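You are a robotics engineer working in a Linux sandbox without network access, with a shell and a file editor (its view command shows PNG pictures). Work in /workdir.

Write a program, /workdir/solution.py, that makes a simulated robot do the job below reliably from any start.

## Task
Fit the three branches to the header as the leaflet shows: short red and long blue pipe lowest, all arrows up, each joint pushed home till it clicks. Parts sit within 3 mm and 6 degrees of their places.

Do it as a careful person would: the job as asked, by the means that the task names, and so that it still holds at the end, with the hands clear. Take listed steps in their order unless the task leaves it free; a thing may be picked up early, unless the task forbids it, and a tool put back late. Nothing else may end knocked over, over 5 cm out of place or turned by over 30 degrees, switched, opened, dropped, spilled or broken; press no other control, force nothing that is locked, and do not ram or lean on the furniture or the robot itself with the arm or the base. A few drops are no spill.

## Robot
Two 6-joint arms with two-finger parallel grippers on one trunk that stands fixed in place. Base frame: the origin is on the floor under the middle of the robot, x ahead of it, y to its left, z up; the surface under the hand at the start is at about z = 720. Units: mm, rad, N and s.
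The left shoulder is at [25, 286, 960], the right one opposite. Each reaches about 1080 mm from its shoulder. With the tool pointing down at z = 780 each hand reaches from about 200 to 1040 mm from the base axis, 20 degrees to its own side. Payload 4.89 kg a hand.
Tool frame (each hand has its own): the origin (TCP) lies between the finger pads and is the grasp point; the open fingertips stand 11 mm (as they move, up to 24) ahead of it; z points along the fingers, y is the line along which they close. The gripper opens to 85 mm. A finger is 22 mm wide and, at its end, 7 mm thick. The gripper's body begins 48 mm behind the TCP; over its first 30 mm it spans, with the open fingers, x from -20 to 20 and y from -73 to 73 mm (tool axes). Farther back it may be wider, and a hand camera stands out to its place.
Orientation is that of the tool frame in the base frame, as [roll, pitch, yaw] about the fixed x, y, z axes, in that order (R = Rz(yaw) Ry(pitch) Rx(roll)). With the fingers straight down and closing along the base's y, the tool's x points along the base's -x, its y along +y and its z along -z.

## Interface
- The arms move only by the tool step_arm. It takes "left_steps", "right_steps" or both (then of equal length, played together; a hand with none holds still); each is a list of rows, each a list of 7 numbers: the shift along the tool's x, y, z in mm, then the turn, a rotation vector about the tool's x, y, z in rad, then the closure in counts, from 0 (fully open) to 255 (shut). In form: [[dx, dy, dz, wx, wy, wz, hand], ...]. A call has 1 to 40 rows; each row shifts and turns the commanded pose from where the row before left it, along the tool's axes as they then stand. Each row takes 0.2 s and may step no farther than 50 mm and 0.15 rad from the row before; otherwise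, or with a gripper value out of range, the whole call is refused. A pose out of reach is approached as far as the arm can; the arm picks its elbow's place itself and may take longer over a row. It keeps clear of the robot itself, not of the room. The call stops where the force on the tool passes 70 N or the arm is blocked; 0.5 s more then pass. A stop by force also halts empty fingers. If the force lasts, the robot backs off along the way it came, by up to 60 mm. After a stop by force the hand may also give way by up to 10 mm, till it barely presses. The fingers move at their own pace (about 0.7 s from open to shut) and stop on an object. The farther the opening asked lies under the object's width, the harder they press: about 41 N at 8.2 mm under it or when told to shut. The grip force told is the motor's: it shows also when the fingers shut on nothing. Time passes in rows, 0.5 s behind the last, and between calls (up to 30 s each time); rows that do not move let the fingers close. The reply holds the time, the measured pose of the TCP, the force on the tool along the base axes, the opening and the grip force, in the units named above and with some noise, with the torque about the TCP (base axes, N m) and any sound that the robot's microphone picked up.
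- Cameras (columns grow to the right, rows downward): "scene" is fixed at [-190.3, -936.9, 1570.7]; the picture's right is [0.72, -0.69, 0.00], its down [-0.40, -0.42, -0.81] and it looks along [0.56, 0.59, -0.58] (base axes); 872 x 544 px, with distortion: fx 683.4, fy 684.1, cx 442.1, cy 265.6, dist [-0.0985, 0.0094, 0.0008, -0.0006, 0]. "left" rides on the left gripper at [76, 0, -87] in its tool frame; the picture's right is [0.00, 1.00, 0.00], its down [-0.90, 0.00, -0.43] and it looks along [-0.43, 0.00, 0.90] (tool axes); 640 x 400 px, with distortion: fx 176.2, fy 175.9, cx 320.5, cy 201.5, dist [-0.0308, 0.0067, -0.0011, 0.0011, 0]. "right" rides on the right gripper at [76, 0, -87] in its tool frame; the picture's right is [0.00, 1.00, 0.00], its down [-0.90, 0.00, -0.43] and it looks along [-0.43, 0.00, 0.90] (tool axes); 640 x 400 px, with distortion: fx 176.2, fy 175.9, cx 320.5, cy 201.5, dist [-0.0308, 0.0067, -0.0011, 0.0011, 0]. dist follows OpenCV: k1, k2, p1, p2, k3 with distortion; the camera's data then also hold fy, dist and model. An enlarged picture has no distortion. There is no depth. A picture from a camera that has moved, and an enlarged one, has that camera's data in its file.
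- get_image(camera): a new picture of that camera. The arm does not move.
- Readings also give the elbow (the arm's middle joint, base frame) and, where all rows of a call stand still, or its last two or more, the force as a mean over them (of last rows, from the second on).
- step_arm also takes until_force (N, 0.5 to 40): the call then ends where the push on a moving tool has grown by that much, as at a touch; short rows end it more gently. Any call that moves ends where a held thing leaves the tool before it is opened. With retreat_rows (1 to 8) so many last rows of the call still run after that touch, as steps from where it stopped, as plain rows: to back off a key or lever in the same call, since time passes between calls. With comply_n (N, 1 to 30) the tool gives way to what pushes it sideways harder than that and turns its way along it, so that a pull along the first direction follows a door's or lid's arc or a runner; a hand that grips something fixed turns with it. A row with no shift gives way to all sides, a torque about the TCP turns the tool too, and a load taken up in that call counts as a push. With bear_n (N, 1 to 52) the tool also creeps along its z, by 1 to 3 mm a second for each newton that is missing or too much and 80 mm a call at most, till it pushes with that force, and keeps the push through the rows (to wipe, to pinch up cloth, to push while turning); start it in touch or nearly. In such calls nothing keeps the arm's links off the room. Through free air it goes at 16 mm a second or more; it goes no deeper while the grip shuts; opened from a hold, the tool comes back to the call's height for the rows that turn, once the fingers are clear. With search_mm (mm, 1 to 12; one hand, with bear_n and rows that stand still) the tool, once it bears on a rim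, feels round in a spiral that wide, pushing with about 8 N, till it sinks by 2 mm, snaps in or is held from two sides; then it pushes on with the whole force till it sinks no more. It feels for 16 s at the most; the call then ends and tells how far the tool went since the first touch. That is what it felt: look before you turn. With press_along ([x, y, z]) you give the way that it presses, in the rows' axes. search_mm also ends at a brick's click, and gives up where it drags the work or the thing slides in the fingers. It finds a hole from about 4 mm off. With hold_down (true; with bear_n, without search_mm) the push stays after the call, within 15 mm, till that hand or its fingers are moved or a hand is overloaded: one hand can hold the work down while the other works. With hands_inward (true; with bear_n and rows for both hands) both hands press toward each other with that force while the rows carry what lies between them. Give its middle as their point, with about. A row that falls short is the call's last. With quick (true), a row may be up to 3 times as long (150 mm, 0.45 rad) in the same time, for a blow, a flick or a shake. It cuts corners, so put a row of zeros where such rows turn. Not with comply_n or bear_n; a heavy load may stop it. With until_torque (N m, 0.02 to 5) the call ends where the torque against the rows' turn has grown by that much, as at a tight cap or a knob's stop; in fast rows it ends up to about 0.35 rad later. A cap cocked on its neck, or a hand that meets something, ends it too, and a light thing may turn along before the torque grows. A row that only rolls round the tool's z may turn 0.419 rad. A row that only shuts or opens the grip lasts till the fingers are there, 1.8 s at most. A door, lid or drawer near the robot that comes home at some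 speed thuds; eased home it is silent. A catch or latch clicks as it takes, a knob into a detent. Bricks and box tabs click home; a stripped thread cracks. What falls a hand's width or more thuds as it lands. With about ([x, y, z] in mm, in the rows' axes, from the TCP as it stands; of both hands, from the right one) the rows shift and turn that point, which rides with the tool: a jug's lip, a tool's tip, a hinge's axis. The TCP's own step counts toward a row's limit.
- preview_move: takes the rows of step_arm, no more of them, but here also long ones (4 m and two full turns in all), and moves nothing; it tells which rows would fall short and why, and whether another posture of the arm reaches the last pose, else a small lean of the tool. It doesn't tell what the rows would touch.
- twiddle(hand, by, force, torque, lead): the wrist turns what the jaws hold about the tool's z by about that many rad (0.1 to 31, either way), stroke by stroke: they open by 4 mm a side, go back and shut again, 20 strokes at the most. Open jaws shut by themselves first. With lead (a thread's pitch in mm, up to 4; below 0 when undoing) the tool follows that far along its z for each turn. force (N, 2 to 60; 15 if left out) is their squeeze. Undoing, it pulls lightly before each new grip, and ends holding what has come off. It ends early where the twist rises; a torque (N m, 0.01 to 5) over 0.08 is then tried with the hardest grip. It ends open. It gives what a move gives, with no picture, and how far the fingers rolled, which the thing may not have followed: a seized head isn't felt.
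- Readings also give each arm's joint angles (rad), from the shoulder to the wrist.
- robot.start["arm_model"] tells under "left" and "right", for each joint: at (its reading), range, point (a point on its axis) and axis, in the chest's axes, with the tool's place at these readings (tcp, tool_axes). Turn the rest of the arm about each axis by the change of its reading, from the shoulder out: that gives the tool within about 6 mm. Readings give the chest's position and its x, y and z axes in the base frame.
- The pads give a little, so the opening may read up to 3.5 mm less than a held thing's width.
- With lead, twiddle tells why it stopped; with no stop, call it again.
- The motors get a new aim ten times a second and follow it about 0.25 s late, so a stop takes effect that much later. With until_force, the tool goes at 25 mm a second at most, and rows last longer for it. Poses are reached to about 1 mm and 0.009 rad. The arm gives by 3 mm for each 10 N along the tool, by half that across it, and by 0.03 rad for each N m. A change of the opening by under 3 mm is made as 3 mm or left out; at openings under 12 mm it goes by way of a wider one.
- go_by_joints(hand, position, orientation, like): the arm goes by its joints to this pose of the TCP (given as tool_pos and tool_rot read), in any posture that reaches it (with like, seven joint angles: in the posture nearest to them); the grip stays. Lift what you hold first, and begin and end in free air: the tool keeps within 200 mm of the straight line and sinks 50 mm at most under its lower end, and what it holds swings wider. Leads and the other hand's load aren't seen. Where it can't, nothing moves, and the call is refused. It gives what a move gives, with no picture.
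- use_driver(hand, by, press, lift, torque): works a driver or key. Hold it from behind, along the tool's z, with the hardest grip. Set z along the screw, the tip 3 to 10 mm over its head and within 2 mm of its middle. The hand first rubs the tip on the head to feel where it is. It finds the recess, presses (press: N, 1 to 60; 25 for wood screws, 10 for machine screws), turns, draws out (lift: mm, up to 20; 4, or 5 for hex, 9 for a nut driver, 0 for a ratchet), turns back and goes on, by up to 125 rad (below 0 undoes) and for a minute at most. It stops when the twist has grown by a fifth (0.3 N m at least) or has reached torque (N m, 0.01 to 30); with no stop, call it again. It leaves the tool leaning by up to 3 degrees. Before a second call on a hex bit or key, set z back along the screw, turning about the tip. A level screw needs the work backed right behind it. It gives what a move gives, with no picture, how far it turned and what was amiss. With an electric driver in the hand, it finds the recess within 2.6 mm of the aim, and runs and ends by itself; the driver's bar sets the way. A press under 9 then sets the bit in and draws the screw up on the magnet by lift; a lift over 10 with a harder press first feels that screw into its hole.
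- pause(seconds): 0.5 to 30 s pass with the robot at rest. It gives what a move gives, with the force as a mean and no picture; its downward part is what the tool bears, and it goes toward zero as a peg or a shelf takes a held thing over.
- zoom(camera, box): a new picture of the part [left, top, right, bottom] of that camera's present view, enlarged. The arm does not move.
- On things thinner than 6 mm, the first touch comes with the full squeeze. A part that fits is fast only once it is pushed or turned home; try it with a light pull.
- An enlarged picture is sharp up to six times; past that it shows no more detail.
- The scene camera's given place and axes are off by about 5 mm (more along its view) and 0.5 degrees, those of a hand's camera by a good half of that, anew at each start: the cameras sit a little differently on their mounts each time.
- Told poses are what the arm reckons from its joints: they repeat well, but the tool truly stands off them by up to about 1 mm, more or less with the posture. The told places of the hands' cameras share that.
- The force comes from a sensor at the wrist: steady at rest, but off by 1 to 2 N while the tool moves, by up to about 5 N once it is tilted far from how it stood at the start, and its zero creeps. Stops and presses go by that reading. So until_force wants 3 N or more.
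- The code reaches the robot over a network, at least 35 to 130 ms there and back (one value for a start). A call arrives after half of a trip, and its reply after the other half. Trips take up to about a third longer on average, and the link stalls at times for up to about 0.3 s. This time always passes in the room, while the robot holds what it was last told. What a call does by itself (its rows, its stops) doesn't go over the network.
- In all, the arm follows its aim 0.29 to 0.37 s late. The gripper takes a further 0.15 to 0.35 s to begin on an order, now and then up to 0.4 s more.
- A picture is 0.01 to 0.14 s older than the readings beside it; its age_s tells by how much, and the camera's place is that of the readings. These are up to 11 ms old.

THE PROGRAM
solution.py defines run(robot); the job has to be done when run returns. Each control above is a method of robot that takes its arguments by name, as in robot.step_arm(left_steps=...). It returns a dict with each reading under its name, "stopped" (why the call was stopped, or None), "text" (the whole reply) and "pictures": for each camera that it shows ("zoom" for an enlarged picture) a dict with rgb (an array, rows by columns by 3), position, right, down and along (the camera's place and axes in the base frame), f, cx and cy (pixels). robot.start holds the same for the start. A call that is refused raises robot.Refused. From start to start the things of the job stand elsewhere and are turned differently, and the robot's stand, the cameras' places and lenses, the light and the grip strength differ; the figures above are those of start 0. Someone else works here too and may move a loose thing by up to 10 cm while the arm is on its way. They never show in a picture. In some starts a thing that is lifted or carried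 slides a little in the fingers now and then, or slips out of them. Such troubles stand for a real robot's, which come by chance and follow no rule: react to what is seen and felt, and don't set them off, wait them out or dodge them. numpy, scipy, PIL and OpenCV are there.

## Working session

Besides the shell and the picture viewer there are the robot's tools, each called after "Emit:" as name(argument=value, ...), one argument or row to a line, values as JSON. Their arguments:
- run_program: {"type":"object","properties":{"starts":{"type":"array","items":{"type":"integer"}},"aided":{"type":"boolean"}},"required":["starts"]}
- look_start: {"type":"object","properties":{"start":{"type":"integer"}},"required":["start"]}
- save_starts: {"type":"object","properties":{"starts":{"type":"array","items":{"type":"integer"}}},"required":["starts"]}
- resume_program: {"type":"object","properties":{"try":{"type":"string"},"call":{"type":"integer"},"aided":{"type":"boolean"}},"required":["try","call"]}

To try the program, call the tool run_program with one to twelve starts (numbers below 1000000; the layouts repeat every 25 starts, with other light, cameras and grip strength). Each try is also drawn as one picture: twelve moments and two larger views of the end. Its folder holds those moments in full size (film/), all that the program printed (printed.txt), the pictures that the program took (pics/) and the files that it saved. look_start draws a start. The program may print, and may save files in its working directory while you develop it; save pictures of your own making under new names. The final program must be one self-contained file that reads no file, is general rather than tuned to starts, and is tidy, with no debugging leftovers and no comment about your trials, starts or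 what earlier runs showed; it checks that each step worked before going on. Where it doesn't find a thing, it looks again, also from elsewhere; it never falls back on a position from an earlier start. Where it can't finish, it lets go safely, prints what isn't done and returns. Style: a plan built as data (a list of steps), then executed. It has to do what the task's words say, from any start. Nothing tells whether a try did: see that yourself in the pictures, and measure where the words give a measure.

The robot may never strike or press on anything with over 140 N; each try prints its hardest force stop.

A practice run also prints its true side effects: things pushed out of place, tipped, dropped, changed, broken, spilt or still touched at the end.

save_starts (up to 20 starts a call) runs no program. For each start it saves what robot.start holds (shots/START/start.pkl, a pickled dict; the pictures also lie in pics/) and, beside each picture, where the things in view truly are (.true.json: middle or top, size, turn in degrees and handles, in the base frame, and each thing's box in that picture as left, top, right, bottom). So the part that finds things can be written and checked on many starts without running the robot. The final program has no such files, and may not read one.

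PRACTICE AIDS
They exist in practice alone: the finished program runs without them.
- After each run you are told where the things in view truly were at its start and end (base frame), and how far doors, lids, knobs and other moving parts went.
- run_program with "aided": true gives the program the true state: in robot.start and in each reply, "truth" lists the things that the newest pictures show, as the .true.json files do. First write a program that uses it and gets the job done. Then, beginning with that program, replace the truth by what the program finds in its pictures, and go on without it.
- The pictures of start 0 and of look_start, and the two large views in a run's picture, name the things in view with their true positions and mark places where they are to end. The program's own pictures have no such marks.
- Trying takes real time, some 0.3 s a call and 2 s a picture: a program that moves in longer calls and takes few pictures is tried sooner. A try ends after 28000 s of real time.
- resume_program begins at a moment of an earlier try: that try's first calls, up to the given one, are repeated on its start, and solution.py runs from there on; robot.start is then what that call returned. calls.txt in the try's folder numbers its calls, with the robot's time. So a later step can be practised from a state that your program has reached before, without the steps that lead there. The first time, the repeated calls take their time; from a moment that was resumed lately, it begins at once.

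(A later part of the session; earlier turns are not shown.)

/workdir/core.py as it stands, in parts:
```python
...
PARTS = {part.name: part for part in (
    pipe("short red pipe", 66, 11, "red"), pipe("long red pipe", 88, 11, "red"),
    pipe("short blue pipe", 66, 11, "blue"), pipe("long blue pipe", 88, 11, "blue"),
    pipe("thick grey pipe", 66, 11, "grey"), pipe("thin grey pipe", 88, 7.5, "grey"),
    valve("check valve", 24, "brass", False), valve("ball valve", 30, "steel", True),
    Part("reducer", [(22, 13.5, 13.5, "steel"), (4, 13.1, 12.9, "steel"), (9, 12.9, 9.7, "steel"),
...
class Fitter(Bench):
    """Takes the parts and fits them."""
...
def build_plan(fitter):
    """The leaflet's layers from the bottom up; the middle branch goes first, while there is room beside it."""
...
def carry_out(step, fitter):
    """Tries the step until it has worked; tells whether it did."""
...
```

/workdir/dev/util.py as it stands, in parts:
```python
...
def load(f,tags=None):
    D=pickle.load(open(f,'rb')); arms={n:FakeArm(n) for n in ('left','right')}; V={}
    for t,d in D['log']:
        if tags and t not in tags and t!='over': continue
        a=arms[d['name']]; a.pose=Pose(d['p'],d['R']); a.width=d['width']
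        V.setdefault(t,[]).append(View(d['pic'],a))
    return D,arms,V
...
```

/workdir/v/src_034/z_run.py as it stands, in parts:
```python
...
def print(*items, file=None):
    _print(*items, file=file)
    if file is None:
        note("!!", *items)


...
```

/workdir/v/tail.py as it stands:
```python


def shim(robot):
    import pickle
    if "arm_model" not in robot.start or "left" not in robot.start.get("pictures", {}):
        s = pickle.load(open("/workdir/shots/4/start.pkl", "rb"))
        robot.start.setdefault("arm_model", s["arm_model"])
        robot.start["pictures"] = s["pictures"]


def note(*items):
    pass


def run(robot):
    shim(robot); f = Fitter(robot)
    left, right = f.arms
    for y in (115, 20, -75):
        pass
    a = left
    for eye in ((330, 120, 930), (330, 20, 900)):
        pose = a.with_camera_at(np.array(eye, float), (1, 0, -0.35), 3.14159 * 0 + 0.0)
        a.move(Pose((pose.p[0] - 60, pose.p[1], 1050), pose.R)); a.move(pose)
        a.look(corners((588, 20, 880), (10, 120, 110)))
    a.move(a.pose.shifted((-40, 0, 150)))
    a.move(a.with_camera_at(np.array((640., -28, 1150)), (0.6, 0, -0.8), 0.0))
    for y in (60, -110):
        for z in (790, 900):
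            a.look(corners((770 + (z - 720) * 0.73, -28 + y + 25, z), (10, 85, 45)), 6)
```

```bash
cd /workdir && ls runs/034_start210 && grep -n "" runs/034_start210/notes.txt | tail -40 && cat runs/034_start210/printed.txt | tail -20 && tail -60 runs/034_start210/calls.txt | cut -c1-160; cat dev/t_nudge.py; cat build.sh final.sh
```

```text
calls.txt
film
film.png
notes.txt
pics
printed.txt
solution.py
state1.pkl
state10.pkl
state11.pkl
state2.pkl
state3.pkl
state4.pkl
state5.pkl
state6.pkl
state7.pkl
state8.pkl
state9.pkl
210:  found white stop end [-87.98 -85.8   23.52] [-0.9   0.43 -0.04] 0.7 0.13
211:  inspect thin grey pipe [-35.18  52.14  31.49] [-0.02 -1.    0.01] 0.57 0.34
212:!! fit the thin grey pipe to the white branch: there is no way to get at the thin grey pipe
213:== fit the thin grey pipe to the white branch 1271.5
214:  found thin grey pipe [-37.15  52.2   34.77] [ 0.   -1.   -0.02] 0.35 0.23
215:  found red stop end [-83.33 585.55  13.89] [-0.07  1.    0.04] 0.35 0.07
216:  found blue stop end [  27.03 -245.88   26.2 ] [-0.92  0.38  0.02] 0.87 0.77
217:  found white stop end [-88.13 -85.67  23.84] [-0.9   0.43 -0.03] 0.7 0.11
218:  inspect thin grey pipe [-35.17  52.24  31.69] [-0.02 -1.    0.  ] 0.56 0.36
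219:!! fit the thin grey pipe to the white branch: there is no way to get at the thin grey pipe
220:== fit the thin grey pipe to the white branch 1347.9
221:  found thin grey pipe [-37.59  51.86  34.12] [ 0.01 -1.    0.01] 0.35 0.23
222:  found red stop end [-83.72 585.    13.86] [0.03 1.   0.04] 0.36 0.07
223:  found blue stop end [  26.81 -245.81   25.81] [-0.92  0.38  0.02] 0.86 0.75
224:  found white stop end [-87.97 -85.91  23.73] [-0.9   0.43 -0.03] 0.72 0.14
225:  inspect thin grey pipe [-35.22  52.15  31.8 ] [-0.02 -1.    0.  ] 0.56 0.35
226:!! fit the thin grey pipe to the white branch: there is no way to get at the thin grey pipe
227:== fit the thin grey pipe to the white branch 1422.9
228:  found thin grey pipe [-37.34  51.95  34.16] [ 0. -1. -0.] 0.33 0.24
229:  found red stop end [-83.52 585.11  13.77] [-0.    1.    0.04] 0.36 0.07
230:  found blue stop end [  26.84 -245.87   26.68] [-0.92  0.38  0.03] 0.86 0.76
231:  found white stop end [-88.22 -85.83  24.02] [-0.9   0.43 -0.03] 0.69 0.12
232:  inspect thin grey pipe [-35.37  52.2   32.21] [-0.02 -1.    0.  ] 0.6 0.35
233:!! fit the thin grey pipe to the white branch: there is no way to get at the thin grey pipe
234:== fit the thin grey pipe to the white branch 1500.6
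235:  found thin grey pipe [-37.43  51.83  34.31] [ 0.01 -1.   -0.  ] 0.35 0.23
236:  found red stop end [-83.4  585.11  13.74] [0.02 1.   0.04] 0.37 0.05
237:  found blue stop end [  26.91 -245.89   26.6 ] [-0.92  0.38  0.03] 0.87 0.77
238:  found white stop end [-88.12 -86.    23.87] [-0.9   0.43 -0.03] 0.69 0.13
239:  inspect thin grey pipe [-35.21  52.09  32.35] [-0.02 -1.    0.  ] 0.56 0.35
240:!! fit the thin grey pipe to the white branch: there is no way to get at the thin grey pipe
241:== fit the thin grey pipe to the white branch 1581.0
242:  found thin grey pipe [-37.31  52.25  34.8 ] [-0.   -1.   -0.02] 0.36 0.25
243:  found red stop end [-84.19 585.31  13.99] [0.08 1.   0.05] 0.36 0.06
244:  found blue stop end [  26.92 -245.57   26.67] [-0.92  0.38  0.03] 0.85 0.73
245:  found white stop end [-88.1  -85.94  24.  ] [-0.9   0.42 -0.03] 0.71 0.14
246:  inspect thin grey pipe [-34.97  51.94  31.63] [-0.02 -1.   -0.  ] 0.61 0.33
247:!! fit the thin grey pipe to the white branch: there is no way to get at the thin grey pipe
248:== clear the hands 1659.3
249:!! Not done: fit the thin grey pipe to the white branch; fit the blue stop end to the blue branch; fit the red stop end to the red branch; fit the white stop end to the white branch; check the red branch; check the blue branch; check the white branch
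fit the ball valve to the blue branch: the part slipped out of the right hand
fit the thin grey pipe to the white branch: the part slipped out of the left hand
fit the thin grey pipe to the white branch: there is no way to get at the thin grey pipe
fit the thin grey pipe to the white branch: there is no way to get at the thin grey pipe
fit the thin grey pipe to the white branch: there is no way to get at the thin grey pipe
fit the thin grey pipe to the white branch: there is no way to get at the thin grey pipe
fit the thin grey pipe to the white branch: there is no way to get at the thin grey pipe
fit the thin grey pipe to the white branch: there is no way to get at the thin grey pipe
fit the thin grey pipe to the white branch: there is no way to get at the thin grey pipe
fit the thin grey pipe to the white branch: there is no way to get at the thin grey pipe
fit the thin grey pipe to the white branch: there is no way to get at the thin grey pipe
Not done: fit the thin grey pipe to the white branch; fit the blue stop end to the blue branch; fit the red stop end to the red branch; fit the white stop end to the white branch; check the red branch; check the blue branch; check the white branch
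806 1536.8 s step_arm
807 1537.0 s zoom
808 1537.2 s preview_move
809 1542.5 s step_arm
810 1542.7 s preview_move
811 1546.8 s step_arm
812 1546.9 s zoom
813 1547.1 s preview_move
814 1549.8 s step_arm
815 1549.9 s zoom
816 1550.2 s preview_move
817 1552.7 s step_arm
818 1552.8 s zoom
819 1553.1 s preview_move
820 1555.8 s step_arm
821 1555.9 s zoom
822 1560.5 s preview_move
823 1565.4 s step_arm
824 1566.8 s preview_move
825 1574.7 s step_arm
826 1574.8 s zoom
827 1575.3 s preview_move
828 1581.0 s step_arm
829 1581.1 s zoom
830 1601.8 s preview_move
831 1605.7 s step_arm
832 1605.8 s zoom
833 1606.0 s preview_move
834 1608.7 s step_arm
835 1608.8 s zoom
836 1609.0 s preview_move
837 1611.6 s step_arm
838 1611.7 s zoom
839 1611.9 s preview_move
840 1614.6 s step_arm
841 1614.7 s zoom
842 1615.0 s preview_move
843 1620.2 s step_arm
844 1620.4 s preview_move
845 1624.5 s step_arm
846 1624.7 s zoom
847 1624.9 s preview_move
848 1627.6 s step_arm
849 1627.7 s zoom
850 1627.9 s preview_move
851 1630.5 s step_arm
852 1630.6 s zoom
853 1630.8 s preview_move
854 1633.5 s step_arm
855 1633.6 s zoom
856 1638.4 s preview_move
857 1643.3 s step_arm
858 1644.8 s preview_move
859 1652.7 s step_arm
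860 1652.8 s zoom
861 1653.3 s preview_move
862 1659.3 s step_arm
863 1659.5 s zoom
864 1677.5 s preview_move
865 1683.2 s step_arm
from util import *
for f,name in (('034_start210/state3','thin grey pipe'),('028_start51/state14','thin grey pipe')):
    F=state(f'/workdir/runs/{f}.pkl'); part=PARTS[name]; s=F.loose[name]; F.poor_poses={n:[] for n in PARTS}
    t=time.time(); r=nudge_for(s,F.kit,F.arms,F.room(part))
    print(f,F.kit.local(s.pose.p),s.pose.z,'t%.0f'%(time.time()-t))
    if r:
        arm,tool,stroke,end=r; print(arm.name,F.kit.local(tool.p),tool.z,tool.x,stroke,F.kit.local(end.p),end.z)
        s.pose=end; t=time.time(); p=F.plan_pick(part,False,7.0); print(p and p.cost,'t%.0f'%(time.time()-t))
#!/bin/bash
# build.sh [dev tail]: concatenates the sources into solution.py
cd /workdir; cat src/[a-y]_*.py > core.py; cat core.py ${1:-src/z_run.py} > solution.py
#!/bin/bash
# final.sh: the program without the development notes
cd /workdir; cat src/[a-y]_*.py | grep -v -E '^\s*note\(' > solution.py
```

```bash
cd /workdir && cat src/f_grip.py src/g_bench.py
```

```text
# ---------------------------------------------------------------- choosing a grip

STAND_OFF = 60.0
FITTING_SLANTS = (48, 55, 62, 69, 75)
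MOVING_SLANTS = (45, 60, 75, 90, 105, 120, 135)


@dataclass
class Room:
    """What a hand has to keep clear of. It may come close to the floors' tops."""
    floors: list
    things: list

    @property
    def solids(self):
        return self.floors + self.things

    def near(self, point, radius):
        return Room(*([s for s in solids if s.distance(point) < radius] for solids in (self.floors, self.things)))

    def margin(self, points):
        """How far the points could be off before they touch something, up to 4.5 mm."""
        if distances(self.floors, points, 5.0).min() < 0.6:
            return 0.0
        return min(distances(self.things, points, 4.5).min(), distances(self.floors, points + 4 * UP, 4.5).min())


@dataclass(frozen=True)
class Grip:
    """A way to hold a part across its axis.

    along: where on the axis. around: the side that the hand comes from. slant: the angle between the
    hand and the part's top end. reach: how far the fingertips pass the axis. mirrored: camera toward the top.
    """
    part: Part
    along: float
    around: float
    slant: float
    reach: float
    mirrored: bool

    @cached_property
    def width(self):
        return 2 * self.part.radius_at(self.along)

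    @cached_property
    def tool(self):
        """The tool's pose in the part's frame."""
        z = -(np.cos(self.slant) * UP + np.sin(self.slant) * level(self.around))
        p = self.along * UP - (fingertip(self.width) - self.reach) * z
        return Pose(p, axes(z, UP if self.mirrored else -UP))

    def contact(self):
        return pad_contact(replace(self, mirrored=False, around=self.around * self.part.hexagon))


class EndGrip(Grip):
    """A way to hold a part by its two ends; along is then a shift to the side."""

    @cached_property
    def width(self):
        return self.part.length

    @cached_property
    def tool(self):
        z, side = -level(self.around), level(self.around + np.pi / 2)
        p = self.along * side - (fingertip(self.width) - self.reach) * z
        return Pose(p, axes(z, side if self.mirrored else -side))

    def contact(self):
        return 16.0


@lru_cache(maxsize=None)
def pad_contact(grip):
    """The length along which both pads bear on the part; 0 where something else meets them first."""
    points = grip.tool.local(grip.part.fine_points)
    gap = np.abs(points[:, 1]) - grip.width / 2
    outside = np.maximum(np.abs(points[:, 0]) - 11, points[:, 2] - fingertip(grip.width))
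    if (gap[outside < 1.0] > 0.45).any():
        return 0.0
    heights = grip.part.fine_points[(outside < 0) & (gap > -0.45), 2]
    return float(np.ptp(heights)) if len(heights) else 0.0


def grips_for(part, pose, fitting):
    """(cost, grip) for the grips from above on a part in this pose, the handiest first."""
    found, half = [], part.length / 2 - 3
    places = np.linspace(-half, half, int(half / 2.2) + 1)
    manners = list(product((6, 4, 2), (False, True)))
    slants = np.radians(FITTING_SLANTS if fitting else MOVING_SLANTS)
    for around, slant in product(np.radians(np.arange(0, 360, 7.5)), slants):
        tool = pose @ Grip(part, 0, around, slant, 0, False).tool
        roll, steepness = abs(angle_between(tool.y, UP) - np.pi / 2), angle_between(tool.z, -UP)
        if roll > 0.7 or steepness > 1.15:
            continue
        cost = 2.5 * roll + (2 * abs(slant - np.radians(62)) if fitting else 0.6 * steepness)
        found += [(cost + 0.008 * abs(along) + 0.12 * (6 - reach)
                   + fitting * (0.8 * mirrored + 0.08 * max(0, 8 - half - along)),
                   Grip(part, along, around, slant, reach, mirrored))
                  for along, (reach, mirrored) in product(places, manners)]
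        if np.isclose(slant, np.pi / 2) and part.length < 77 and abs(pose.z[2]) < 0.5:
            found += [(cost + 0.4 + 0.08 * abs(shift) + 0.2 * (6 - reach),
                       EndGrip(part, shift, around, slant, reach + 1, mirrored))
                      for shift, (reach, mirrored) in product((0, 3, -3, 6, -6), manners)]
    return sorted(found, key=lambda pair: pair[0])


@dataclass
class Pick:
    """Which arm takes a part how, with what opening, and the pose in which it leaves it."""
    cost: float
    arm: Arm
    grip: Grip
    opening: float
    goal: Pose


def cheapest(options):
    return min(options, key=lambda option: option[0], default=None)


def finger_room(grip, tool, room):
    """(cost, opening) of the best opening for reaching round the part; None where the fingers don't fit."""
    if room.margin(tool(finger_points(round(grip.width)))) < 0.9:
        return None
    options = []
    for play, cost in ((16, 0.0), (10, 0.15), (6, 0.5), (4, 1.2)):
        opening = min(85, round(grip.width + play))
        points = finger_points(opening)
        if distances(grip.part.solids, grip.tool(points), 3.0).min() > 1.2:
            margin = room.margin(tool(points))
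            if margin > 0.9:
                options.append((cost + 4 / margin - 4 / 4.5, opening))
            if margin > 4:
                break
    return cheapest(options)


def arm_cost(arm, tool, opening, room, least_gap=4.0):
    """How awkward it is for the arm to come to this pose from its stand-off; None where it can't."""
    poses = tool, tool.shifted(-STAND_OFF * tool.z), tool.shifted(STAND_OFF * UP)
    if any(arm.joints(pose) is None or abs(arm.twist(pose)) > MAX_TWIST - 0.06 for pose in poses):
        return None
    solids = room.solids + arm.other.parked
    gap = min(arm.clearance(pose, opening, solids, fingers=k == 1) for k, pose in enumerate(poses))
    if gap < least_gap:
        return None
    span = arm.joints(tool)[1] - arm.shoulder
    strain = max(0, np.linalg.norm(span) - 700) / 120 + max(0, 320 - np.linalg.norm(span[:2])) / 60
    strain += max(0, -arm.side * tool.p[1] - 50) / 400
    strain += 1.5 * sum(end.near(poses[1], 70, 0.4) for end in arm.dead_ends)
    return 5 / gap + strain + 3 * max(0, abs(tool.z @ arm.wrist(tool.p, tool.z)[1]) - 0.7)


def best_pick(sighting, fitting, arms, room, destination, limit, shunned=()):
    """The best way, cheaper than the limit, to take the part to its destination; or None.

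    destination(arm, grip) gives (cost, the part's pose there), or None.
    """
    best, close = None, room.near(sighting.pose.p, 110)
    for cost, grip in grips_for(sighting.part, sighting.pose, fitting):
        if cost > limit - 0.25:
            break
        contact = grip.contact()
        tool = sighting.pose @ grip.tool
        fingers = contact > 11 and finger_room(grip, tool, close)
        if not fingers:
            continue
        cost += fingers[0] + 0.07 * max(0, 22 - contact)
        for arm in arms:
            own = cost + sum(0.5 * (tried.arm is arm) + 1.0 * (tried.grip == grip) for tried in shunned)
            leaving = own < limit - 0.25 and destination(arm, grip)
            coming = leaving and own + leaving[0] < limit and arm_cost(arm, tool, fingers[1], room)
            if coming and own + coming + leaving[0] < limit:
                limit = own + coming + leaving[0]
                best = Pick(limit, arm, grip, fingers[1], leaving[1])
    return best


def seating(part, seat, room):
    """The destination of a part that is to be fitted: its seat, turned as the hand needs or the leaflet shows."""
    costs = {}

    def cost_at(arm, tool, opening, spare):
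        if room.near(tool.p, 70).margin(tool(finger_points(opening))) < 1.0 + spare:
            return None
        cost = arm_cost(arm, tool, opening, room, 2.5 + spare)
        sight = np.linspace(seat.p - part.length / 2 * UP, tool(CAMERA_AT), 12)[3:] + (JOINT_DEPTH + 5) * UP
        blind = cost and distances(room.things, sight, 5.0).min() < 2
        return cost and cost + 1.2 * blind + 0.25 * angle_between(-tool.z * (1, 1, 0), level(np.pi - 0.6 * arm.side))

    def destination(arm, grip):
        if part.hexagon:
            spins = [np.pi] if part.handle else sorted([0, np.pi], key=lambda s: np.cos(s + grip.around))
        else:
            spins = np.pi - arm.side * np.radians([35, 0, 65, -30, 90]) - grip.around
        options = []
        for spin in spins:
            goal = seat @ Pose(R=turn(spin * UP))
            tool = goal @ grip.tool
            key = arm, *np.round(tool.p / 3), *np.round(tool.R.ravel(), 2)
            if key not in costs:
                costs[key] = cost_at(arm, tool, round(grip.width + 8), spare=3.0 if isinstance(grip, Grip) else 0.0)
            if costs[key]:
                options.append((costs[key], goal))
                if costs[key] < 0.4:
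                    break
        return cheapest(options)

    return destination


def laying(part, spots, room, poor):
    """The destination of a part that is to be laid on one of the free spots; the poor poses cost more."""
    lean = np.arctan2(part.radius_at(-part.length) - part.radius_at(part.length), part.length - JOINT_DEPTH)
    faces = np.radians((90, -90, 30, -30) if part.handle else range(30, 360, 60))

    def destination(arm, grip):
        top = max(faces, key=lambda face: np.cos(face - grip.around)) if part.hexagon else grip.around
        options = []
        for (rank, spot), heading in product(enumerate(spots), np.radians([90, 45, -90, -45]) * arm.side):
            R = axes(np.cos(lean) * level(heading) - np.sin(lean) * UP, UP) @ turn(-top * UP)
            pose = Pose(spot - UP * (part.points @ R.T)[:, 2].min(), R)
            drop = max(0.0, spot[2] + 0.8 - (pose @ grip.tool)(finger_points(round(grip.width + 6)))[:, 2].min())
            if drop > 10 or options and cheapest(options)[0] < 0.4 + 0.05 * rank + 0.15 * drop:
                break
            cost = arm_cost(arm, pose.shifted(drop * UP) @ grip.tool, grip.width + 6, room)
            if cost:
                cost += 2.5 * any(np.linalg.norm(other.p - pose.p) < 70 and other.z @ pose.z > 0.9 for other in poor)
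                options.append((cost + 0.05 * rank + 0.15 * drop, pose.shifted(drop * UP)))
        return cheapest(options)

    return destination


NUDGE_OPENING = 2


def lies_free(part, pose, arms, room):
    """Whether one of the plainest grips fits on the part, which lies with its x up."""
    for share, slant in product((0, 0.35, -0.35), np.radians((90, 65, 115))):
        grip = Grip(part, share * part.length, 0.0, slant, 3, False)
        tool, opening = pose @ grip.tool, round(grip.width + 8)
        if room.margin(tool(finger_points(opening))) > 3.5 and any(arm_cost(a, tool, opening, room, 12) for a in arms):
            return True
    return False


def pushing_poses(sighting, way, room):
    """(tool pose, gap) for shut fingers that stand by this gap behind the part, to push it along the way."""
    points, solids = sighting.pose(sighting.part.fine_points), sighting.solids()
    rear = points[points @ way < (points @ way).min() + 3].mean(0)
    leans = [UP] + [bearing(k * np.pi / 4, elevation) for elevation in (1.15, 0.8) for k in range(8)]
    side = np.cross(UP, way)
    for rise, lean, hint in product((0.0, 0.5), leans, (side, -side, way, -way)):
        R = axes(-lean, hint)
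        fingers = finger_points(NUDGE_OPENING) @ R.T
        start = rear + rise * sighting.part.radius * UP - fingers[fingers[:, 2] < fingers[:, 2].min() + 3].mean(0)
        for back in np.arange(2, 24, 2.0):
            tool = Pose(start - back * way, R)
            coming = fingers + tool.p + np.array([0, 12, 24])[:, None, None] * lean
            gap = distances(solids, coming, 5.0).min()
            if gap > 2:
                if room.margin(coming) > 1.5:
                    yield tool, gap
                break


def nudge_for(sighting, kit, arms, room):
    """(arm, tool pose, stroke, the part's new pose) for pushing a hemmed-in part to where it is free; or None.

    A push along the part's axis is best: across it the part rolls, and down a step it rolls far.
    """
    part, pose = sighting.part, sighting.pose
    room, close = room.near(pose.p, 420), room.near(pose.p, 130)
    solids = room.things + [Solid(s.pose.shifted(-4 * UP), s.half) for s in room.floors]
    points = pose(part.points)
    least = min(0.0, distances(solids, points).min()) - 1.0
    pushes = []
    for quarter, skew in product(range(4), (0, 0.08, -0.08, 0.2, -0.2)):
        way = level(np.arctan2(pose.z[1], pose.z[0]) + quarter * np.pi / 2 + skew)
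        for length in np.arange(10, 320, 10):
            if distances(solids, points + length * way).min() < least:
                break
            end = resting(part, Pose(pose.p + length * way, axes(UP, pose.z + 1e-3 * way)), kit)
            if lies_free(part, end, arms, room):
                rolling = quarter % 2 * (length + 400 * (end.p[2] < pose.p[2] - 3))
                pushes.append((length + rolling + 200 * abs(skew), way, length, end))
                break
    for _, way, length, end in sorted(pushes, key=lambda push: push[0]):
        for tool, gap in pushing_poses(sighting, way, close):
            stroke = (length + gap + 4) * way
            path = [tool.shifted(share * stroke) for share in np.linspace(0, 1, int(length / 20) + 2)]
            if min(room.margin(step(finger_points(NUDGE_OPENING))) for step in path) > 1.5:
                for arm in arms:
                    if all(arm_cost(arm, step, NUDGE_OPENING, room) for step in path):
                        return arm, tool, stroke, end
    return None


# ---------------------------------------------------------------- moving about and looking

# Looks at the header for the cameras' seats: tool's lean and its heading, wrist twist, distance.
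CALIBRATION_LOOKS = ((0.0, 0.0, 0.5, 210), (0.0, 0.0, 2.0, 290), (0.0, 0.0, -1.1, 290),
                     (0.65, 0.0, 0.4, 230), (0.78, -1.2, -0.7, 260), (0.78, -0.7, 2.6, 260))
# Places of the camera over each half of the kit: for the usual survey, and for one from elsewhere.
SURVEYS = (((-190, 140), (-190, 400), (50, 400), (215, 380), (70, 140)),
           ((-290, 60), (-260, 330), (-120, 540), (150, 520), (190, 290), (0, 260), (120, 30), (-60, 60)))


def corners(middle, half):
    return np.add(middle, np.array(list(product((-1, 1), repeat=3))) * half)


def high_ways(arm, start, goal):
    """Lists of stops between two poses: none at first, then higher and higher over the table."""
    def lifted(pose, height, back):
        return Pose((max(min(pose.p[0], 400), pose.p[0] - back), pose.p[1], max(pose.p[2], height)), pose.R)

    yield []
    top = max(start.p[2], goal.p[2])
    for height, back in product((top, top + 50, top + 110, 1100, 1170), (0, 130)):
        rise = [lifted(start, height, 0), lifted(start, height, back)]
        fall = [lifted(goal, height, back), lifted(goal, height, 0)]
        yield rise + fall
        yield rise + [arm.posed((rise[1].p + fall[0].p) / 2, -UP, (arm.twist(start) + arm.twist(goal)) / 2)] + fall
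< truncated lines 330-354 >
    corner = Pose((min(front.p[0], first.p[0]), first.p[1], height), first.R)
    courses = [[first, last]]
    if span > 30:
        courses += [[first, near, last], [first, front, last], [first, corner, front, last]]
    ways = [skim([first] + [pose for a, b in zip(course, course[1:]) for pose in arm.between(a, b, 20.0)], clear)
            for course in courses]
    return sorted(filter(None, ways), key=lambda way: sum((pose.p[2] - TABLE_Z) ** 2 for pose in way))


def winding_ways(arm, start, goal, clear):
    """Lists of stops found by trying steps out from both ends, for where the plain ways are barred."""
    def passable(a, b):
        return all(clear(pose) for pose in arm.between(a, b, 32.0)[::-1])

    random = np.random.default_rng(len(arm.dead_ends))
    trees = [[start]], [[goal]]
    for attempt in range(400):
        paths, others = trees[attempt % 2], trees[1 - attempt % 2]
        path = paths[int(len(paths) * random.random() ** 0.5)]
        stop = arm.posed(path[-1].p + random.normal((0, 0, 30), 50), path[-1].z + random.normal((0, 0, -0.3), 0.3),
                         0.8 * arm.twist(path[-1]))
        if len(path) < 6 and passable(path[-1], stop):
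            paths.append(path + [stop])
            other = others[random.integers(len(others))]
            if passable(stop, other[-1]):
                way = paths[-1][1:] + other[:0:-1]
                yield way if paths is trees[0] else way[::-1]


class Bench:
    """What is known about the table, and the moves and looks that go by it."""

    def __init__(self, robot):
        self.arms = left, right = [Arm(robot, "left"), Arm(robot, "right")]
        left.other, right.other = right, left
        self.kit = None
        self.floors = [TABLE.placed(Pose((TABLE_Z + LEAFLET_HEIGHT) * UP))]
        self.fixtures, self.clutter, self.overview = [], [], []
        self.loose, self.fitted, self.last_seen = {}, {}, {}
        self.stale = False

    def room(self, *without):
        parts = [s for s in (*self.loose.values(), *self.fitted.values()) if s.part not in without]
        return Room(self.floors, self.fixtures + self.clutter + [solid for s in parts for solid in s.solids()])

    def blockers(self, part):
        """The solids that may hide the part."""
        return self.floors[3:] + [s for s in self.room(part).things if isinstance(s, Solid)]

    def route(self, arm, goal, load=None, hard=False):
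        """Poses that lead to the goal clear of everything, one a row; None if there are none, even on a hard search."""
        start = arm.pose
        solids = self.room().solids + arm.other.solids(arm.other.pose)
        ends = [(end.p, arm.clearance(end, arm.width, solids, load)) for end in (start, goal)]
        step, margin = (32.0, 16.0) if load is None else (9.0, 12.0)

        def clear(pose, spare=0.0):
            needs = [gap - 2 + 0.1 * np.linalg.norm(pose.p - p) for p, gap in ends if np.isfinite(gap)]
            return arm.clearance(pose, arm.width, solids, load) >= min(margin, *needs) + spare

        def rows(stops):
            legs = (arm.between(a, b, step) + [b] * (load is None) for a, b in zip(stops, stops[1:]))
            return list(chain(*legs))

        if not np.isfinite(ends[1][1]) or any(end.near(goal, 15, 0.1) for end in arm.dead_ends):
            return None
        low = [] if load is None else low_ways(arm, start, goal, lambda pose: clear(pose, 1.5))
        ways = chain(low, high_ways(arm, start, goal), winding_ways(arm, start, goal, clear) if hard else ())
        routes = (rows([start] + way + [goal]) for way in ways)
        free = (poses for poses in routes if all(clear(pose) for pose in poses[::-1]))
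        return next(filter(arm.can_follow, islice(free, 8)), None)

    def drive(self, arm, poses):
        """Follows a route; a goal that the arm did not get to is not tried again."""
        if not arm.follow(poses) or not arm.pose.near(poses[-1], 8, 0.1):
            note("  stopped at", self.kit and self.kit.local(arm.pose.p), arm.pose.z, arm.width, arm.reading["text"][-330:])
            if arm.closure == 255 and (arm.empty or "held thing" in str(arm.reading["stopped"])):
                raise Trouble(f"the part slipped out of the {arm.name} hand")
            arm.dead_ends.append(poses[-1])
            raise Trouble(f"the {arm.name} hand stopped on its way")

    def travel(self, arm, goal, load=None):
        """Moves the tool through free air; load holds the points of what it carries, in the tool's frame."""
        poses = self.route(arm, goal, load)
        if poses is None and arm.other.closure < 255:
            self.park(arm.other)
        poses = poses or self.route(arm, goal, load, hard=True)
        if poses is None:
            arm.dead_ends.append(goal)
            raise Trouble(f"no free way for the {arm.name} hand")
        self.drive(arm, poses)

    def park(self, arm):
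        """Takes the hand out of the way; where the other one hinders that, the other one goes first."""
        for mover in (arm, arm.other, arm):
            if arm.pose.near(arm.rest, 10, 0.1):
                return
            poses = (mover is arm or mover.closure < 255) and self.route(mover, mover.rest, hard=True)
            if poses:
                mover.follow(poses)
        if not arm.pose.near(arm.rest, 10, 0.1):
            raise Trouble(f"the {arm.name} hand did not get out of the way")

    def go_to_see(self, arm, points, bearings, distance, blockers=()):
        """Brings the camera to where it sees the points along one of the bearings; tells whether it could."""
        middle = np.mean(points, 0)
        solids = self.room().solids + arm.other.solids(arm.other.pose)
        twists = sorted(np.arange(-2.8, 2.9, 0.4), key=lambda twist: abs(twist - 0.7 * arm.twist(arm.pose)))
        for way in bearings:
            eye = middle + distance * way
            if distances(blockers, np.linspace(middle + 25 * way, eye, 30), 20.0).min() < 14:
                continue
            leans = (0.0, 0.6, 1.0) if way[2] > 0.8 else (0.6, 1.0, 0.3)
            poses = (arm.with_camera_at(eye, (lean - 1) * UP - lean * way, twist)
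                     for lean, twist in product(leans, twists))
            pose = next((p for p in poses if arm.sees(p, points) and arm.clearance(p, arm.width, solids) > 24), None)
            route = pose and self.route(arm, pose)
            if route:
                self.drive(arm, route)
                return True
        return False

    def view(self, arm, points, bearings, distance, blockers=()):
        """A list with one picture of the points, or with none where the hand finds no place for it."""
        return [arm.look(points)] if self.go_to_see(arm, points, bearings, distance, blockers) else []

    def find_header(self):
        """Finds the kit, the leaflets and the true seats of the cameras."""
        for x, y in ((600, 260), (480, 200), (680, 340)):
            views = []
            for arm in sorted(self.arms, key=lambda a: a.side * a.pose.p[1]):
                self.travel(arm, arm.posed((x, y * arm.side, 1110), -UP, 0.2 * arm.side))
                views.append(arm.look())
            kit = find_kit(views)
            if kit is not None and self.study_header(kit, views):
                return
        raise Trouble("the header is not in sight")

    def study_header(self, kit, overviews):
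        self.furnish(kit, overviews)
        self.floors.append(box((-400, 400), (-700, 700), (0, 105)).placed(kit))
        outline, views = kit(corners((-10, 0, 55), (25, 110, 30))), []
        for arm in self.arms:
            self.park(arm.other)
            for lean, heading, twist, distance in CALIBRATION_LOOKS:
                z = -bearing(np.pi + heading * arm.side, np.pi / 2 - lean)
                sight = arm.posed(kit.p, z, twist * arm.side).R @ unit((-0.25 * (lean > 0), 0, 1))
                pose = arm.with_camera_at(kit((0, 0, 65)) - distance * sight, z, twist * arm.side)
                route = arm.clearance(pose, arm.width, self.room().solids) > 15 and self.route(arm, pose)
                if route:
                    self.drive(arm, route)
                    views.append(arm.look(outline))
        kit, scores = calibrate(kit, views, self.arms)
        note("calibration", kit.p, scores, *[np.r_[a.mount.p, Rotation.from_matrix(a.mount.R).as_rotvec()] for a in self.arms])
        if np.median(scores) < 0.45:
            for arm in self.arms:
                arm.mount = Pose()
            return False
        self.furnish(kit, overviews)
        return True

    def furnish(self, kit, overviews):
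        self.kit = kit
        self.floors = [solid.placed(kit) for solid in (TABLE, BOARD, STAND, RACK)]
        self.fixtures = [PLINTH, *find_backdrop(kit, overviews), *HEADER.placed(kit), *(p.placed(kit) for p in PEGS)]

    def survey(self, eyes, mistaken=()):
        """Looks over the table from these places and finds the parts that are not fitted yet."""
        views = []
        for arm in sorted(self.arms, key=lambda a: a.side * a.pose.p[1]):
            self.park(arm.other)
            for x, y in eyes:
                spot = self.kit((x, y * arm.side, 20))
                pose = Pose(spot + 385 * UP - np.diag([-1, 1, -1]) @ CAMERA_AT, np.diag([-1, 1, -1]))
                route = self.route(arm, pose)
                if route:
                    self.drive(arm, route)
                    views.append(arm.look(corners(spot + (20, 0, 0), (150, 150, 0))))
        self.loose = {name: s for name, s in self.loose.items() if s.pose.p[2] > self.kit.p[2] + RIM}
        self.overview, self.clutter, self.stale = views, [], False
        wanted = [part for name, part in PARTS.items() if name not in self.fitted and name not in self.loose]
        for sighting in find_parts(wanted, self.chart(views), self.blockers(None), list(mistaken)):
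            self.loose[sighting.part.name] = sighting
            note("  found", sighting.part.name, self.kit.local(sighting.pose.p), sighting.pose.z, sighting.score, sighting.sureness)
        self.clutter = [Clutter(self.chart(views))]

    def chart(self, views):
        """The table's colours, without the things that are known."""
        known = self.blockers(None)[1:] + [label.placed(self.kit) for label in LABELS]
        return Chart(self.kit, (-400, 340), (-660, 660), 2, views, lambda cells: ground(cells) + AXIS_HEIGHT, known)

    def arms_for(self, point):
        """Both arms, the one on the point's side first; each is given room in its turn."""
        for arm in sorted(self.arms, key=lambda a: -a.side * (point[1] - self.kit.p[1] / 2)):
            self.park(arm.other)
            arm.open_to(max(60, arm.width))
            yield arm

    def search(self, part):
        """Looks from several sides at the spots that show the part's colours: it may stand or lean there."""
        blockers = self.blockers(part)
        for spot in colour_spots(part, self.chart(self.overview), self.last_seen.get(part.name, self.kit.p)):
            points, views = corners(spot + 20 * UP, (50, 50, 35)), []
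            for arm, side in ((arm, side) for arm in self.arms_for(spot) for side in (1.3, 0, -1.3)):
                bearings = [bearing(np.pi + side + swing, height) for height in (0.9, 1.15) for swing in (0, 0.4, -0.4)]
                views += self.view(arm, points, bearings, 290, blockers)
                if len(views) == 3:
                    break
            upright = spot + (part.length / 2 - AXIS_HEIGHT) * UP
            sighting = views and find_propped(part, [upright], views, blockers)
            if sighting:
                self.loose[part.name] = sighting
                self.clutter = [Clutter(self.chart(self.overview))]
                return

    def inspect(self, sighting):
        """Looks at a loose part from close by; gives a new sighting and the pictures, or None if it isn't there."""
        part, pose = sighting.part, sighting.pose
        points = pose(corners((0, 0, 0), (part.radius + 6, part.radius + 6, part.length / 2 + 8)))
        if abs(pose.z[2]) < 0.7:
            across = np.arctan2(pose.z[1], pose.z[0]) + np.pi / 2
            looks = [[bearing(across + side + swing, height) for height in heights for swing in (0, 0.6, -0.6)]
                     for heights in ((1.2, 1.35, 1.5), (0.85, 1.0)) for side in (0, np.pi)]
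        else:
            looks = [[bearing(np.pi + side + swing, height) for height in (0.7, 0.9, 1.1) for swing in (0, 0.4, -0.4)]
                     for side in (0.75, -0.75, 1.9, -1.9)]
        views, blockers = [], self.blockers(part)
        for arm in self.arms_for(pose.p):
            for bearings in looks:
                new = self.view(arm, points, bearings, 205, blockers) or self.view(arm, points, bearings, 290, blockers)
                views += new
                if new and len(views) >= 2:
                    sighting = examine(part, pose, views, blockers)
                    note("  inspect", part.name, self.kit.local(sighting.pose.p), sighting.pose.z, sighting.score, sighting.sureness)
                    if sighting.score > 0.45 and sighting.sureness > 0.15:
                        return sighting, views
                    if sighting.score < 0.25:
                        return None
            if len(views) >= 3:
                break
        return None

    def confirm(self, part, mistaken):
        """Tells whether the part is where it is thought to be, and brings its pose up to date; else forgets it."""
        sighting = self.loose.get(part.name)
        found = sighting and self.inspect(sighting)
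        if found:
            self.loose[part.name], views = found
            self.last_seen[part.name] = found[0].pose.p
            self.refresh_neighbours(part, views)
        elif sighting:
            mistaken.append(self.loose.pop(part.name))
        return bool(found)

    def locate(self, part):
        """Brings the part's pose up to date, looking further and further for it."""
        if not self.stale and self.confirm(part, []):
            return
        mistaken = []
        for eyes in (SURVEYS[0], SURVEYS[1], SURVEYS[0] + SURVEYS[1]):
            self.survey(eyes, mistaken)
            if self.confirm(part, mistaken):
                return
            self.search(part)
            if self.confirm(part, mistaken):
                return
        raise Trouble(f"the {part.name} is not in sight")

    def refresh_neighbours(self, part, views):
        """Corrects the poses of the parts next to this one, as far as the pictures show them."""
        own = self.loose[part.name]
        for other in self.loose.values():
            if other is not own and distances(other.solids(), own.pose(part.points)).min() < 30:
                spread = (2, 2, 2, 0.04, 0.04, 1e-4)
                pose, scores = fit_pose(other.part, other.pose, views, spread, self.blockers(other.part))
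                if scores.min() > 0.45:
                    other.pose = pose
```

```bash
cd /workdir && grep -n "==\|!!" runs/034_start210/notes.txt | sed -n 1,40p; grep -n " 10[0-9][0-9]\.[0-9] s\| 11[0-3][0-9]\.[0-9] s" runs/034_start210/calls.txt | head -70 | cut -c1-80
```

```text
1:== find the header 0.0
3:== find the parts 83.4
21:== fit the long blue pipe to the blue branch 119.5
35:== fit the short red pipe to the red branch 188.9
49:== fit the thick grey pipe to the white branch 257.1
62:== fit the ball valve to the blue branch 329.8
83:!! fit the ball valve to the blue branch: the part slipped out of the right hand
84:== fit the ball valve to the blue branch 425.9
114:== fit the check valve to the red branch 576.5
130:== fit the reducer to the white branch 696.1
143:== fit the short blue pipe to the blue branch 758.6
156:== fit the long red pipe to the red branch 846.1
170:== fit the thin grey pipe to the white branch 916.4
183:!! fit the thin grey pipe to the white branch: the part slipped out of the left hand
184:== fit the thin grey pipe to the white branch 986.5
191:!! fit the thin grey pipe to the white branch: there is no way to get at the thin grey pipe
192:== fit the thin grey pipe to the white branch 1046.3
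198:!! fit the thin grey pipe to the white branch: there is no way to get at the thin grey pipe
199:== fit the thin grey pipe to the white branch 1121.8
205:!! fit the thin grey pipe to the white branch: there is no way to get at the thin grey pipe
206:== fit the thin grey pipe to the white branch 1194.7
212:!! fit the thin grey pipe to the white branch: there is no way to get at the thin grey pipe
213:== fit the thin grey pipe to the white branch 1271.5
219:!! fit the thin grey pipe to the white branch: there is no way to get at the thin grey pipe
220:== fit the thin grey pipe to the white branch 1347.9
226:!! fit the thin grey pipe to the white branch: there is no way to get at the thin grey pipe
227:== fit the thin grey pipe to the white branch 1422.9
233:!! fit the thin grey pipe to the white branch: there is no way to get at the thin grey pipe
234:== fit the thin grey pipe to the white branch 1500.6
240:!! fit the thin grey pipe to the white branch: there is no way to get at the thin grey pipe
241:== fit the thin grey pipe to the white branch 1581.0
247:!! fit the thin grey pipe to the white branch: there is no way to get at the thin grey pipe
248:== clear the hands 1659.3
249:!! Not done: fit the thin grey pipe to the white branch; fit the blue stop end to the blue branch; fit the red stop end to the red branch; fit the white stop end to the white branch; check the red branch; check the blue branch; check the white branch
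560:560 1000.2 s preview_move
561:561 1002.7 s step_arm
562:562 1002.8 s zoom
563:563 1003.0 s preview_move
564:564 1005.8 s step_arm
565:565 1005.9 s zoom
566:566 1006.1 s preview_move
567:567 1008.6 s step_arm
568:568 1008.8 s zoom
569:569 1009.0 s preview_move
570:570 1011.7 s step_arm
571:571 1011.8 s zoom
572:572 1012.0 s preview_move
573:573 1017.0 s step_arm
574:574 1017.1 s preview_move
575:575 1021.6 s step_arm
576:576 1021.8 s zoom
577:577 1022.0 s preview_move
578:578 1024.7 s step_arm
579:579 1024.8 s zoom
580:580 1025.1 s preview_move
581:581 1027.6 s step_arm
582:582 1027.7 s zoom
583:583 1027.9 s preview_move
584:584 1030.6 s step_arm
585:585 1030.8 s zoom
586:586 1036.7 s preview_move
587:587 1038.6 s step_arm
588:588 1038.7 s zoom
589:589 1039.6 s preview_move
590:590 1046.3 s step_arm
591:591 1046.4 s zoom
592:592 1065.7 s preview_move
593:593 1069.6 s step_arm
594:594 1069.7 s zoom
595:595 1069.9 s preview_move
596:596 1072.6 s step_arm
597:597 1072.7 s zoom
598:598 1072.9 s preview_move
599:599 1075.4 s step_arm
600:600 1075.5 s zoom
601:601 1075.8 s preview_move
602:602 1078.6 s step_arm
603:603 1078.7 s zoom
604:604 1078.9 s preview_move
605:605 1084.3 s step_arm
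606:606 1084.4 s preview_move
607:607 1088.5 s step_arm
608:608 1088.6 s zoom
609:609 1088.8 s preview_move
610:610 1091.5 s step_arm
611:611 1091.7 s zoom
612:612 1091.9 s preview_move
613:613 1094.4 s step_arm
614:614 1094.5 s zoom
615:615 1094.7 s preview_move
616:616 1097.5 s step_arm
617:617 1097.6 s zoom
618:618 1101.5 s preview_move
619:619 1106.4 s step_arm
620:620 1107.6 s preview_move
621:621 1115.5 s step_arm
622:622 1115.6 s zoom
623:623 1116.1 s preview_move
624:624 1121.8 s step_arm
625:625 1121.9 s zoom
626:626 1137.7 s preview_move
```

```bash
cd /workdir && cat > dev/tail_resume.py <<'EOF'


def load_state(robot, f):
    import pickle
    class U(pickle.Unpickler):
        def persistent_load(s, i): return PARTS[i[5:]] if i.startswith('part:') else globals()[i]
    c, d = U(open(f, 'rb')).load(); F = Fitter.__new__(Fitter); F.__dict__.update(d)
    r = robot.pause(seconds=0.5)
    for a in F.arms:
        a.robot, a.reading = robot, r
    return F


def run(robot):
    fitter = load_state(robot, STATE)
    fitter.stale = True
    plan = [s for s in build_plan(fitter)[2:] if not (s.action == fitter.fit and s.arguments[0].name in fitter.fitted)]
    for index, step in enumerate(plan):
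        if not carry_out(step, fitter):
            carry_out(plan[-1], fitter)
            print("Not done:", "; ".join(left.title for left in plan[index:-1] or plan[-1:]))
            return
    print("All three branches are fitted.")

EOF
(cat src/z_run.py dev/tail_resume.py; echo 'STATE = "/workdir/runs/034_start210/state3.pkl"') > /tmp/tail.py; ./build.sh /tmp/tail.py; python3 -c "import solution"
```

```text
(no output)
```

Emit:
resume_program(
  try="034_start210",
  call=591,
)

```text
start 210: the program ran to its end; ended at 1770 s after 366 calls; force stops 0; side effects: none; picture: runs/035_start210/film.png
truly, at the start (base frame, mm): short red pipe middle [770.0, 460.0, 731.0], turned -118.0 degrees; check valve middle [825.0, -337.0, 734.0], turned 26.0 degrees; long red pipe middle [563.0, 129.0, 743.0], turned -7.0 degrees; red stop end middle [690.0, -443.0, 738.0], turned -74.0 degrees; long blue pipe middle [520.0, 64.0, 743.0], turned 172.0 degrees; ball valve middle [527.0, -398.0, 746.0], turned -113.0 degrees; short blue pipe middle [697.0, 389.0, 731.0], turned -111.0 degrees; blue stop end middle [666.0, -277.0, 746.0], turned -113.0 degrees; thick grey pipe middle [539.0, 228.0, 743.0], turned 159.0 degrees; pipe reducer middle [745.0, -271.0, 745.0], turned -154.0 degrees; thin grey pipe middle [648.0, 290.0, 780.0], turned -90.0 degrees; white stop end middle [551.0, -116.0, 742.0], turned -115.0 degrees; air vent middle [610.0, 474.0, 762.0], turned -90.0 degrees; blue thermometer middle [548.0, 474.0, 743.0], turned -90.0 degrees; header stand middle [638.0, -30.0, 768.0], turned -90.0 degrees; square parts block middle [579.0, 510.0, 733.0], turned -90.0 degrees
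truly, at the end (base frame, mm): short red pipe middle [638.0, 65.0, 815.0], turned -98.0 degrees; check valve middle [638.0, 65.0, 860.0], turned -91.0 degrees; long red pipe middle [638.0, 65.0, 917.0], turned 144.0 degrees; red stop end middle [638.0, 65.0, 957.0], turned 102.0 degrees; long blue pipe middle [638.0, -30.0, 826.0], turned 157.0 degrees; ball valve middle [632.0, -30.0, 885.0], turned -90.0 degrees; short blue pipe middle [638.0, -30.0, 934.0], turned 25.0 degrees; blue stop end middle [638.0, -30.0, 963.0], turned 158.0 degrees; thick grey pipe middle [638.0, -125.0, 815.0], turned -169.0 degrees; pipe reducer middle [638.0, -125.0, 855.0], turned -112.0 degrees; thin grey pipe middle [638.0, -125.0, 906.0], turned 47.0 degrees; white stop end middle [638.0, -125.0, 946.0], turned -165.0 degrees; blue valve cap middle [533.0, 680.0, 735.0], turned -90.0 degrees; blue valve cap middle [533.0, 615.0, 735.0], turned -90.0 degrees; red thermometer middle [548.0, 546.0, 743.0], turned -90.0 degrees; blue valve cap middle [598.0, 680.0, 735.0], turned -90.0 degrees
All three branches are fitted.
```

```bash
cd /workdir && cat runs/035_start210/notes.txt | head -60
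```

```text
== fit the thin grey pipe to the white branch 1047.6
  found thin grey pipe [ 212.44 -571.21    8.83] [-0.99  0.03  0.12] 0.32 0.04
  found red stop end [-83.65 585.01  13.93] [0.02 1.   0.04] 0.37 0.06
  found blue stop end [  26.94 -245.69   26.74] [-0.93  0.38  0.03] 0.86 0.74
  found white stop end [-88.16 -85.88  23.91] [-0.91  0.42 -0.03] 0.69 0.12
  inspect thin grey pipe [ 212.64 -573.91    7.41] [-1.   -0.    0.01] 0.08 0.08
  propped thin grey pipe 3 [-5.55 -7.73  1.91 -0.17 -0.12  0.98  0.26] [  2.24 -10.85 -35.1   -0.03  -1.     0.02   0.59]
  inspect thin grey pipe [-35.44  51.9   32.74] [-0.02 -1.   -0.  ] 0.64 0.36
  nudge thin grey pipe left [ 0.7  -0.   -0.72] [  2.14 106.55   0.  ]
  last look [-2.33  0.21  0.  ] [0.81]
  nudged [  0.81 105.29   0.16] [ 0.  -1.3  0.8] False
  inspect thin grey pipe [-30.48 148.53  32.19] [-0.08 -1.   -0.  ] 0.73 0.38
  pick thin grey pipe left Grip 2.11 s -36.44 th 105.0 reach 4 False open 31
  last look [0.95 0.2  0.  ] [0.73]
  down [-0.68  0.18 -0.6 ] False [ 1.3 -1.5  0.9]
  shut 14.8 15.0 [ 1.3 -1.3  1. ] 39.2
  in hand [0.2  1.   0.05] 1.12 [0.64]
  in hand [ 0.38 -0.76  0.6 ] 0.52 [0.69]
  laid [ 0.52 -0.28 -0.49] False [-176.    -4.     7.5]
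  inspect thin grey pipe [-175.81   -2.38    8.59] [ 0.  1. -0.] 0.7 0.3
  pick thin grey pipe right Grip 0.81 s 0.0 th 69.0 reach 4 False open 31
  last look [-1.26  0.76  0.  ] [0.54]
  down [-0.64  0.66 -0.57] False [ 2.  -0.9  1.1]
  shut 14.8 15.0 [ 1.6 -0.9  0.7] 38.9
  in hand [-0.9  -1.31  1.38] 1.17 [0.6]
  in hand [-0.14  0.83  1.43] 0.48 [0.82]
  line up [ 0.34  0.68 -0.2 ] 1.69 [0.73 0.79] base [ 0.14 -0.02  1.  ] [0.73 0.73]
  line up [0.35 0.49 0.77] 0.25 [0.76 0.77] base [0.12 0.07 1.06] [0.69 0.72]
  lower 19.97 8 [ 0.41 -0.04  8.27] [ 0.9 -2.1 -0.6] False False
  lower 13.77 26 [-0.51  0.02  0.26] [ 1.6 -1.9 13.5] False True
  in joint [0.1  0.08 1.54] 0.32 spin -0.0 [0.8  0.72]
== fit the blue stop end to the blue branch 1319.0
  inspect blue stop end [  28.28 -246.35   26.15] [-0.92  0.38  0.02] 0.84 0.74
  pick blue stop end right Grip 0.54 s 0.0 th 62.0 reach 6 False open 43
  last look [-1.91  1.8  -0.01] [0.75]
  down [-0.82 -0.53 -0.41] False [ 1.2 -0.1  0.1]
  shut 26.8 27.0 [ 1.4 -0.3  0.1] 38.8
  in hand [-0.45 -1.82  0.83] 0.58 [0.83]
  in hand [-0.73  0.02  0.1 ] 0.47 [0.87]
  line up [ 1.41 -0.19 -1.25] 0.87 [0.87 0.71] base [-0.06  0.36  1.23] [0.8  0.76]
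  line up [0.44 0.51 0.89] 0.35 [0.88 0.74] base [0.12 0.3  1.36] [0.83 0.75]
  lower 20.22 8 [-0.55 -0.09  7.95] [ 1.2 -2.1 -0.9] False False
  lower 13.45 26 [-1.02 -0.27  1.15] [ 2.4 -2.9 14.3] False False
  lower 6.65 34 [-0.84 -0.06  0.43] [ 2.1 -3.3 24.1] False True
  in joint [-0.04  0.3   1.53] 1.19 spin -0.0 [0.88 0.76]
== fit the red stop end to the red branch 1399.7
  inspect red stop end [-82.96 582.76  13.03] [-0.   -1.   -0.09] 0.2 0.09
  found red stop end [-83.48 585.01  13.84] [0.01 1.   0.04] 0.36 0.05
  found white stop end [-88.26 -85.89  23.95] [-0.9   0.43 -0.03] 0.71 0.13
  inspect red stop end [-83.39 582.43  13.99] [-0.   -1.   -0.09] 0.2 0.11
  propped red stop end 3 [-0.08  2.05 -0.63 -0.    0.   -1.    0.8 ] [ 5.22  1.89 17.3  -0.6  -0.    0.8   0.32]
  inspect red stop end [  52.96 -412.11   17.21] [-0.01 -0.   -1.  ] 0.74 0.65
  pick red stop end right Grip 0.84 s 0.0 th 135.0 reach 6 False open 43
  last look [-2.83  0.09  0.  ] [0.65]
  down [ 0.24  0.44 -0.2 ] False [ 0.9 -1.1 -0.8]
  shut 26.8 27.0 [ 1.  -1.  -0.7] 39.4
  in hand [-0.81 -0.16  0.68] 0.41 [0.72]
  in hand [-1.17 -0.9   0.33] 0.28 [0.77]
  laid [-0.06 -0.53  1.23] True [  48.  -228.    26.5]
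  inspect red stop end [  45.07 -232.91   26.14] [ 0.01  0.99 -0.11] 0.47 0.37
```

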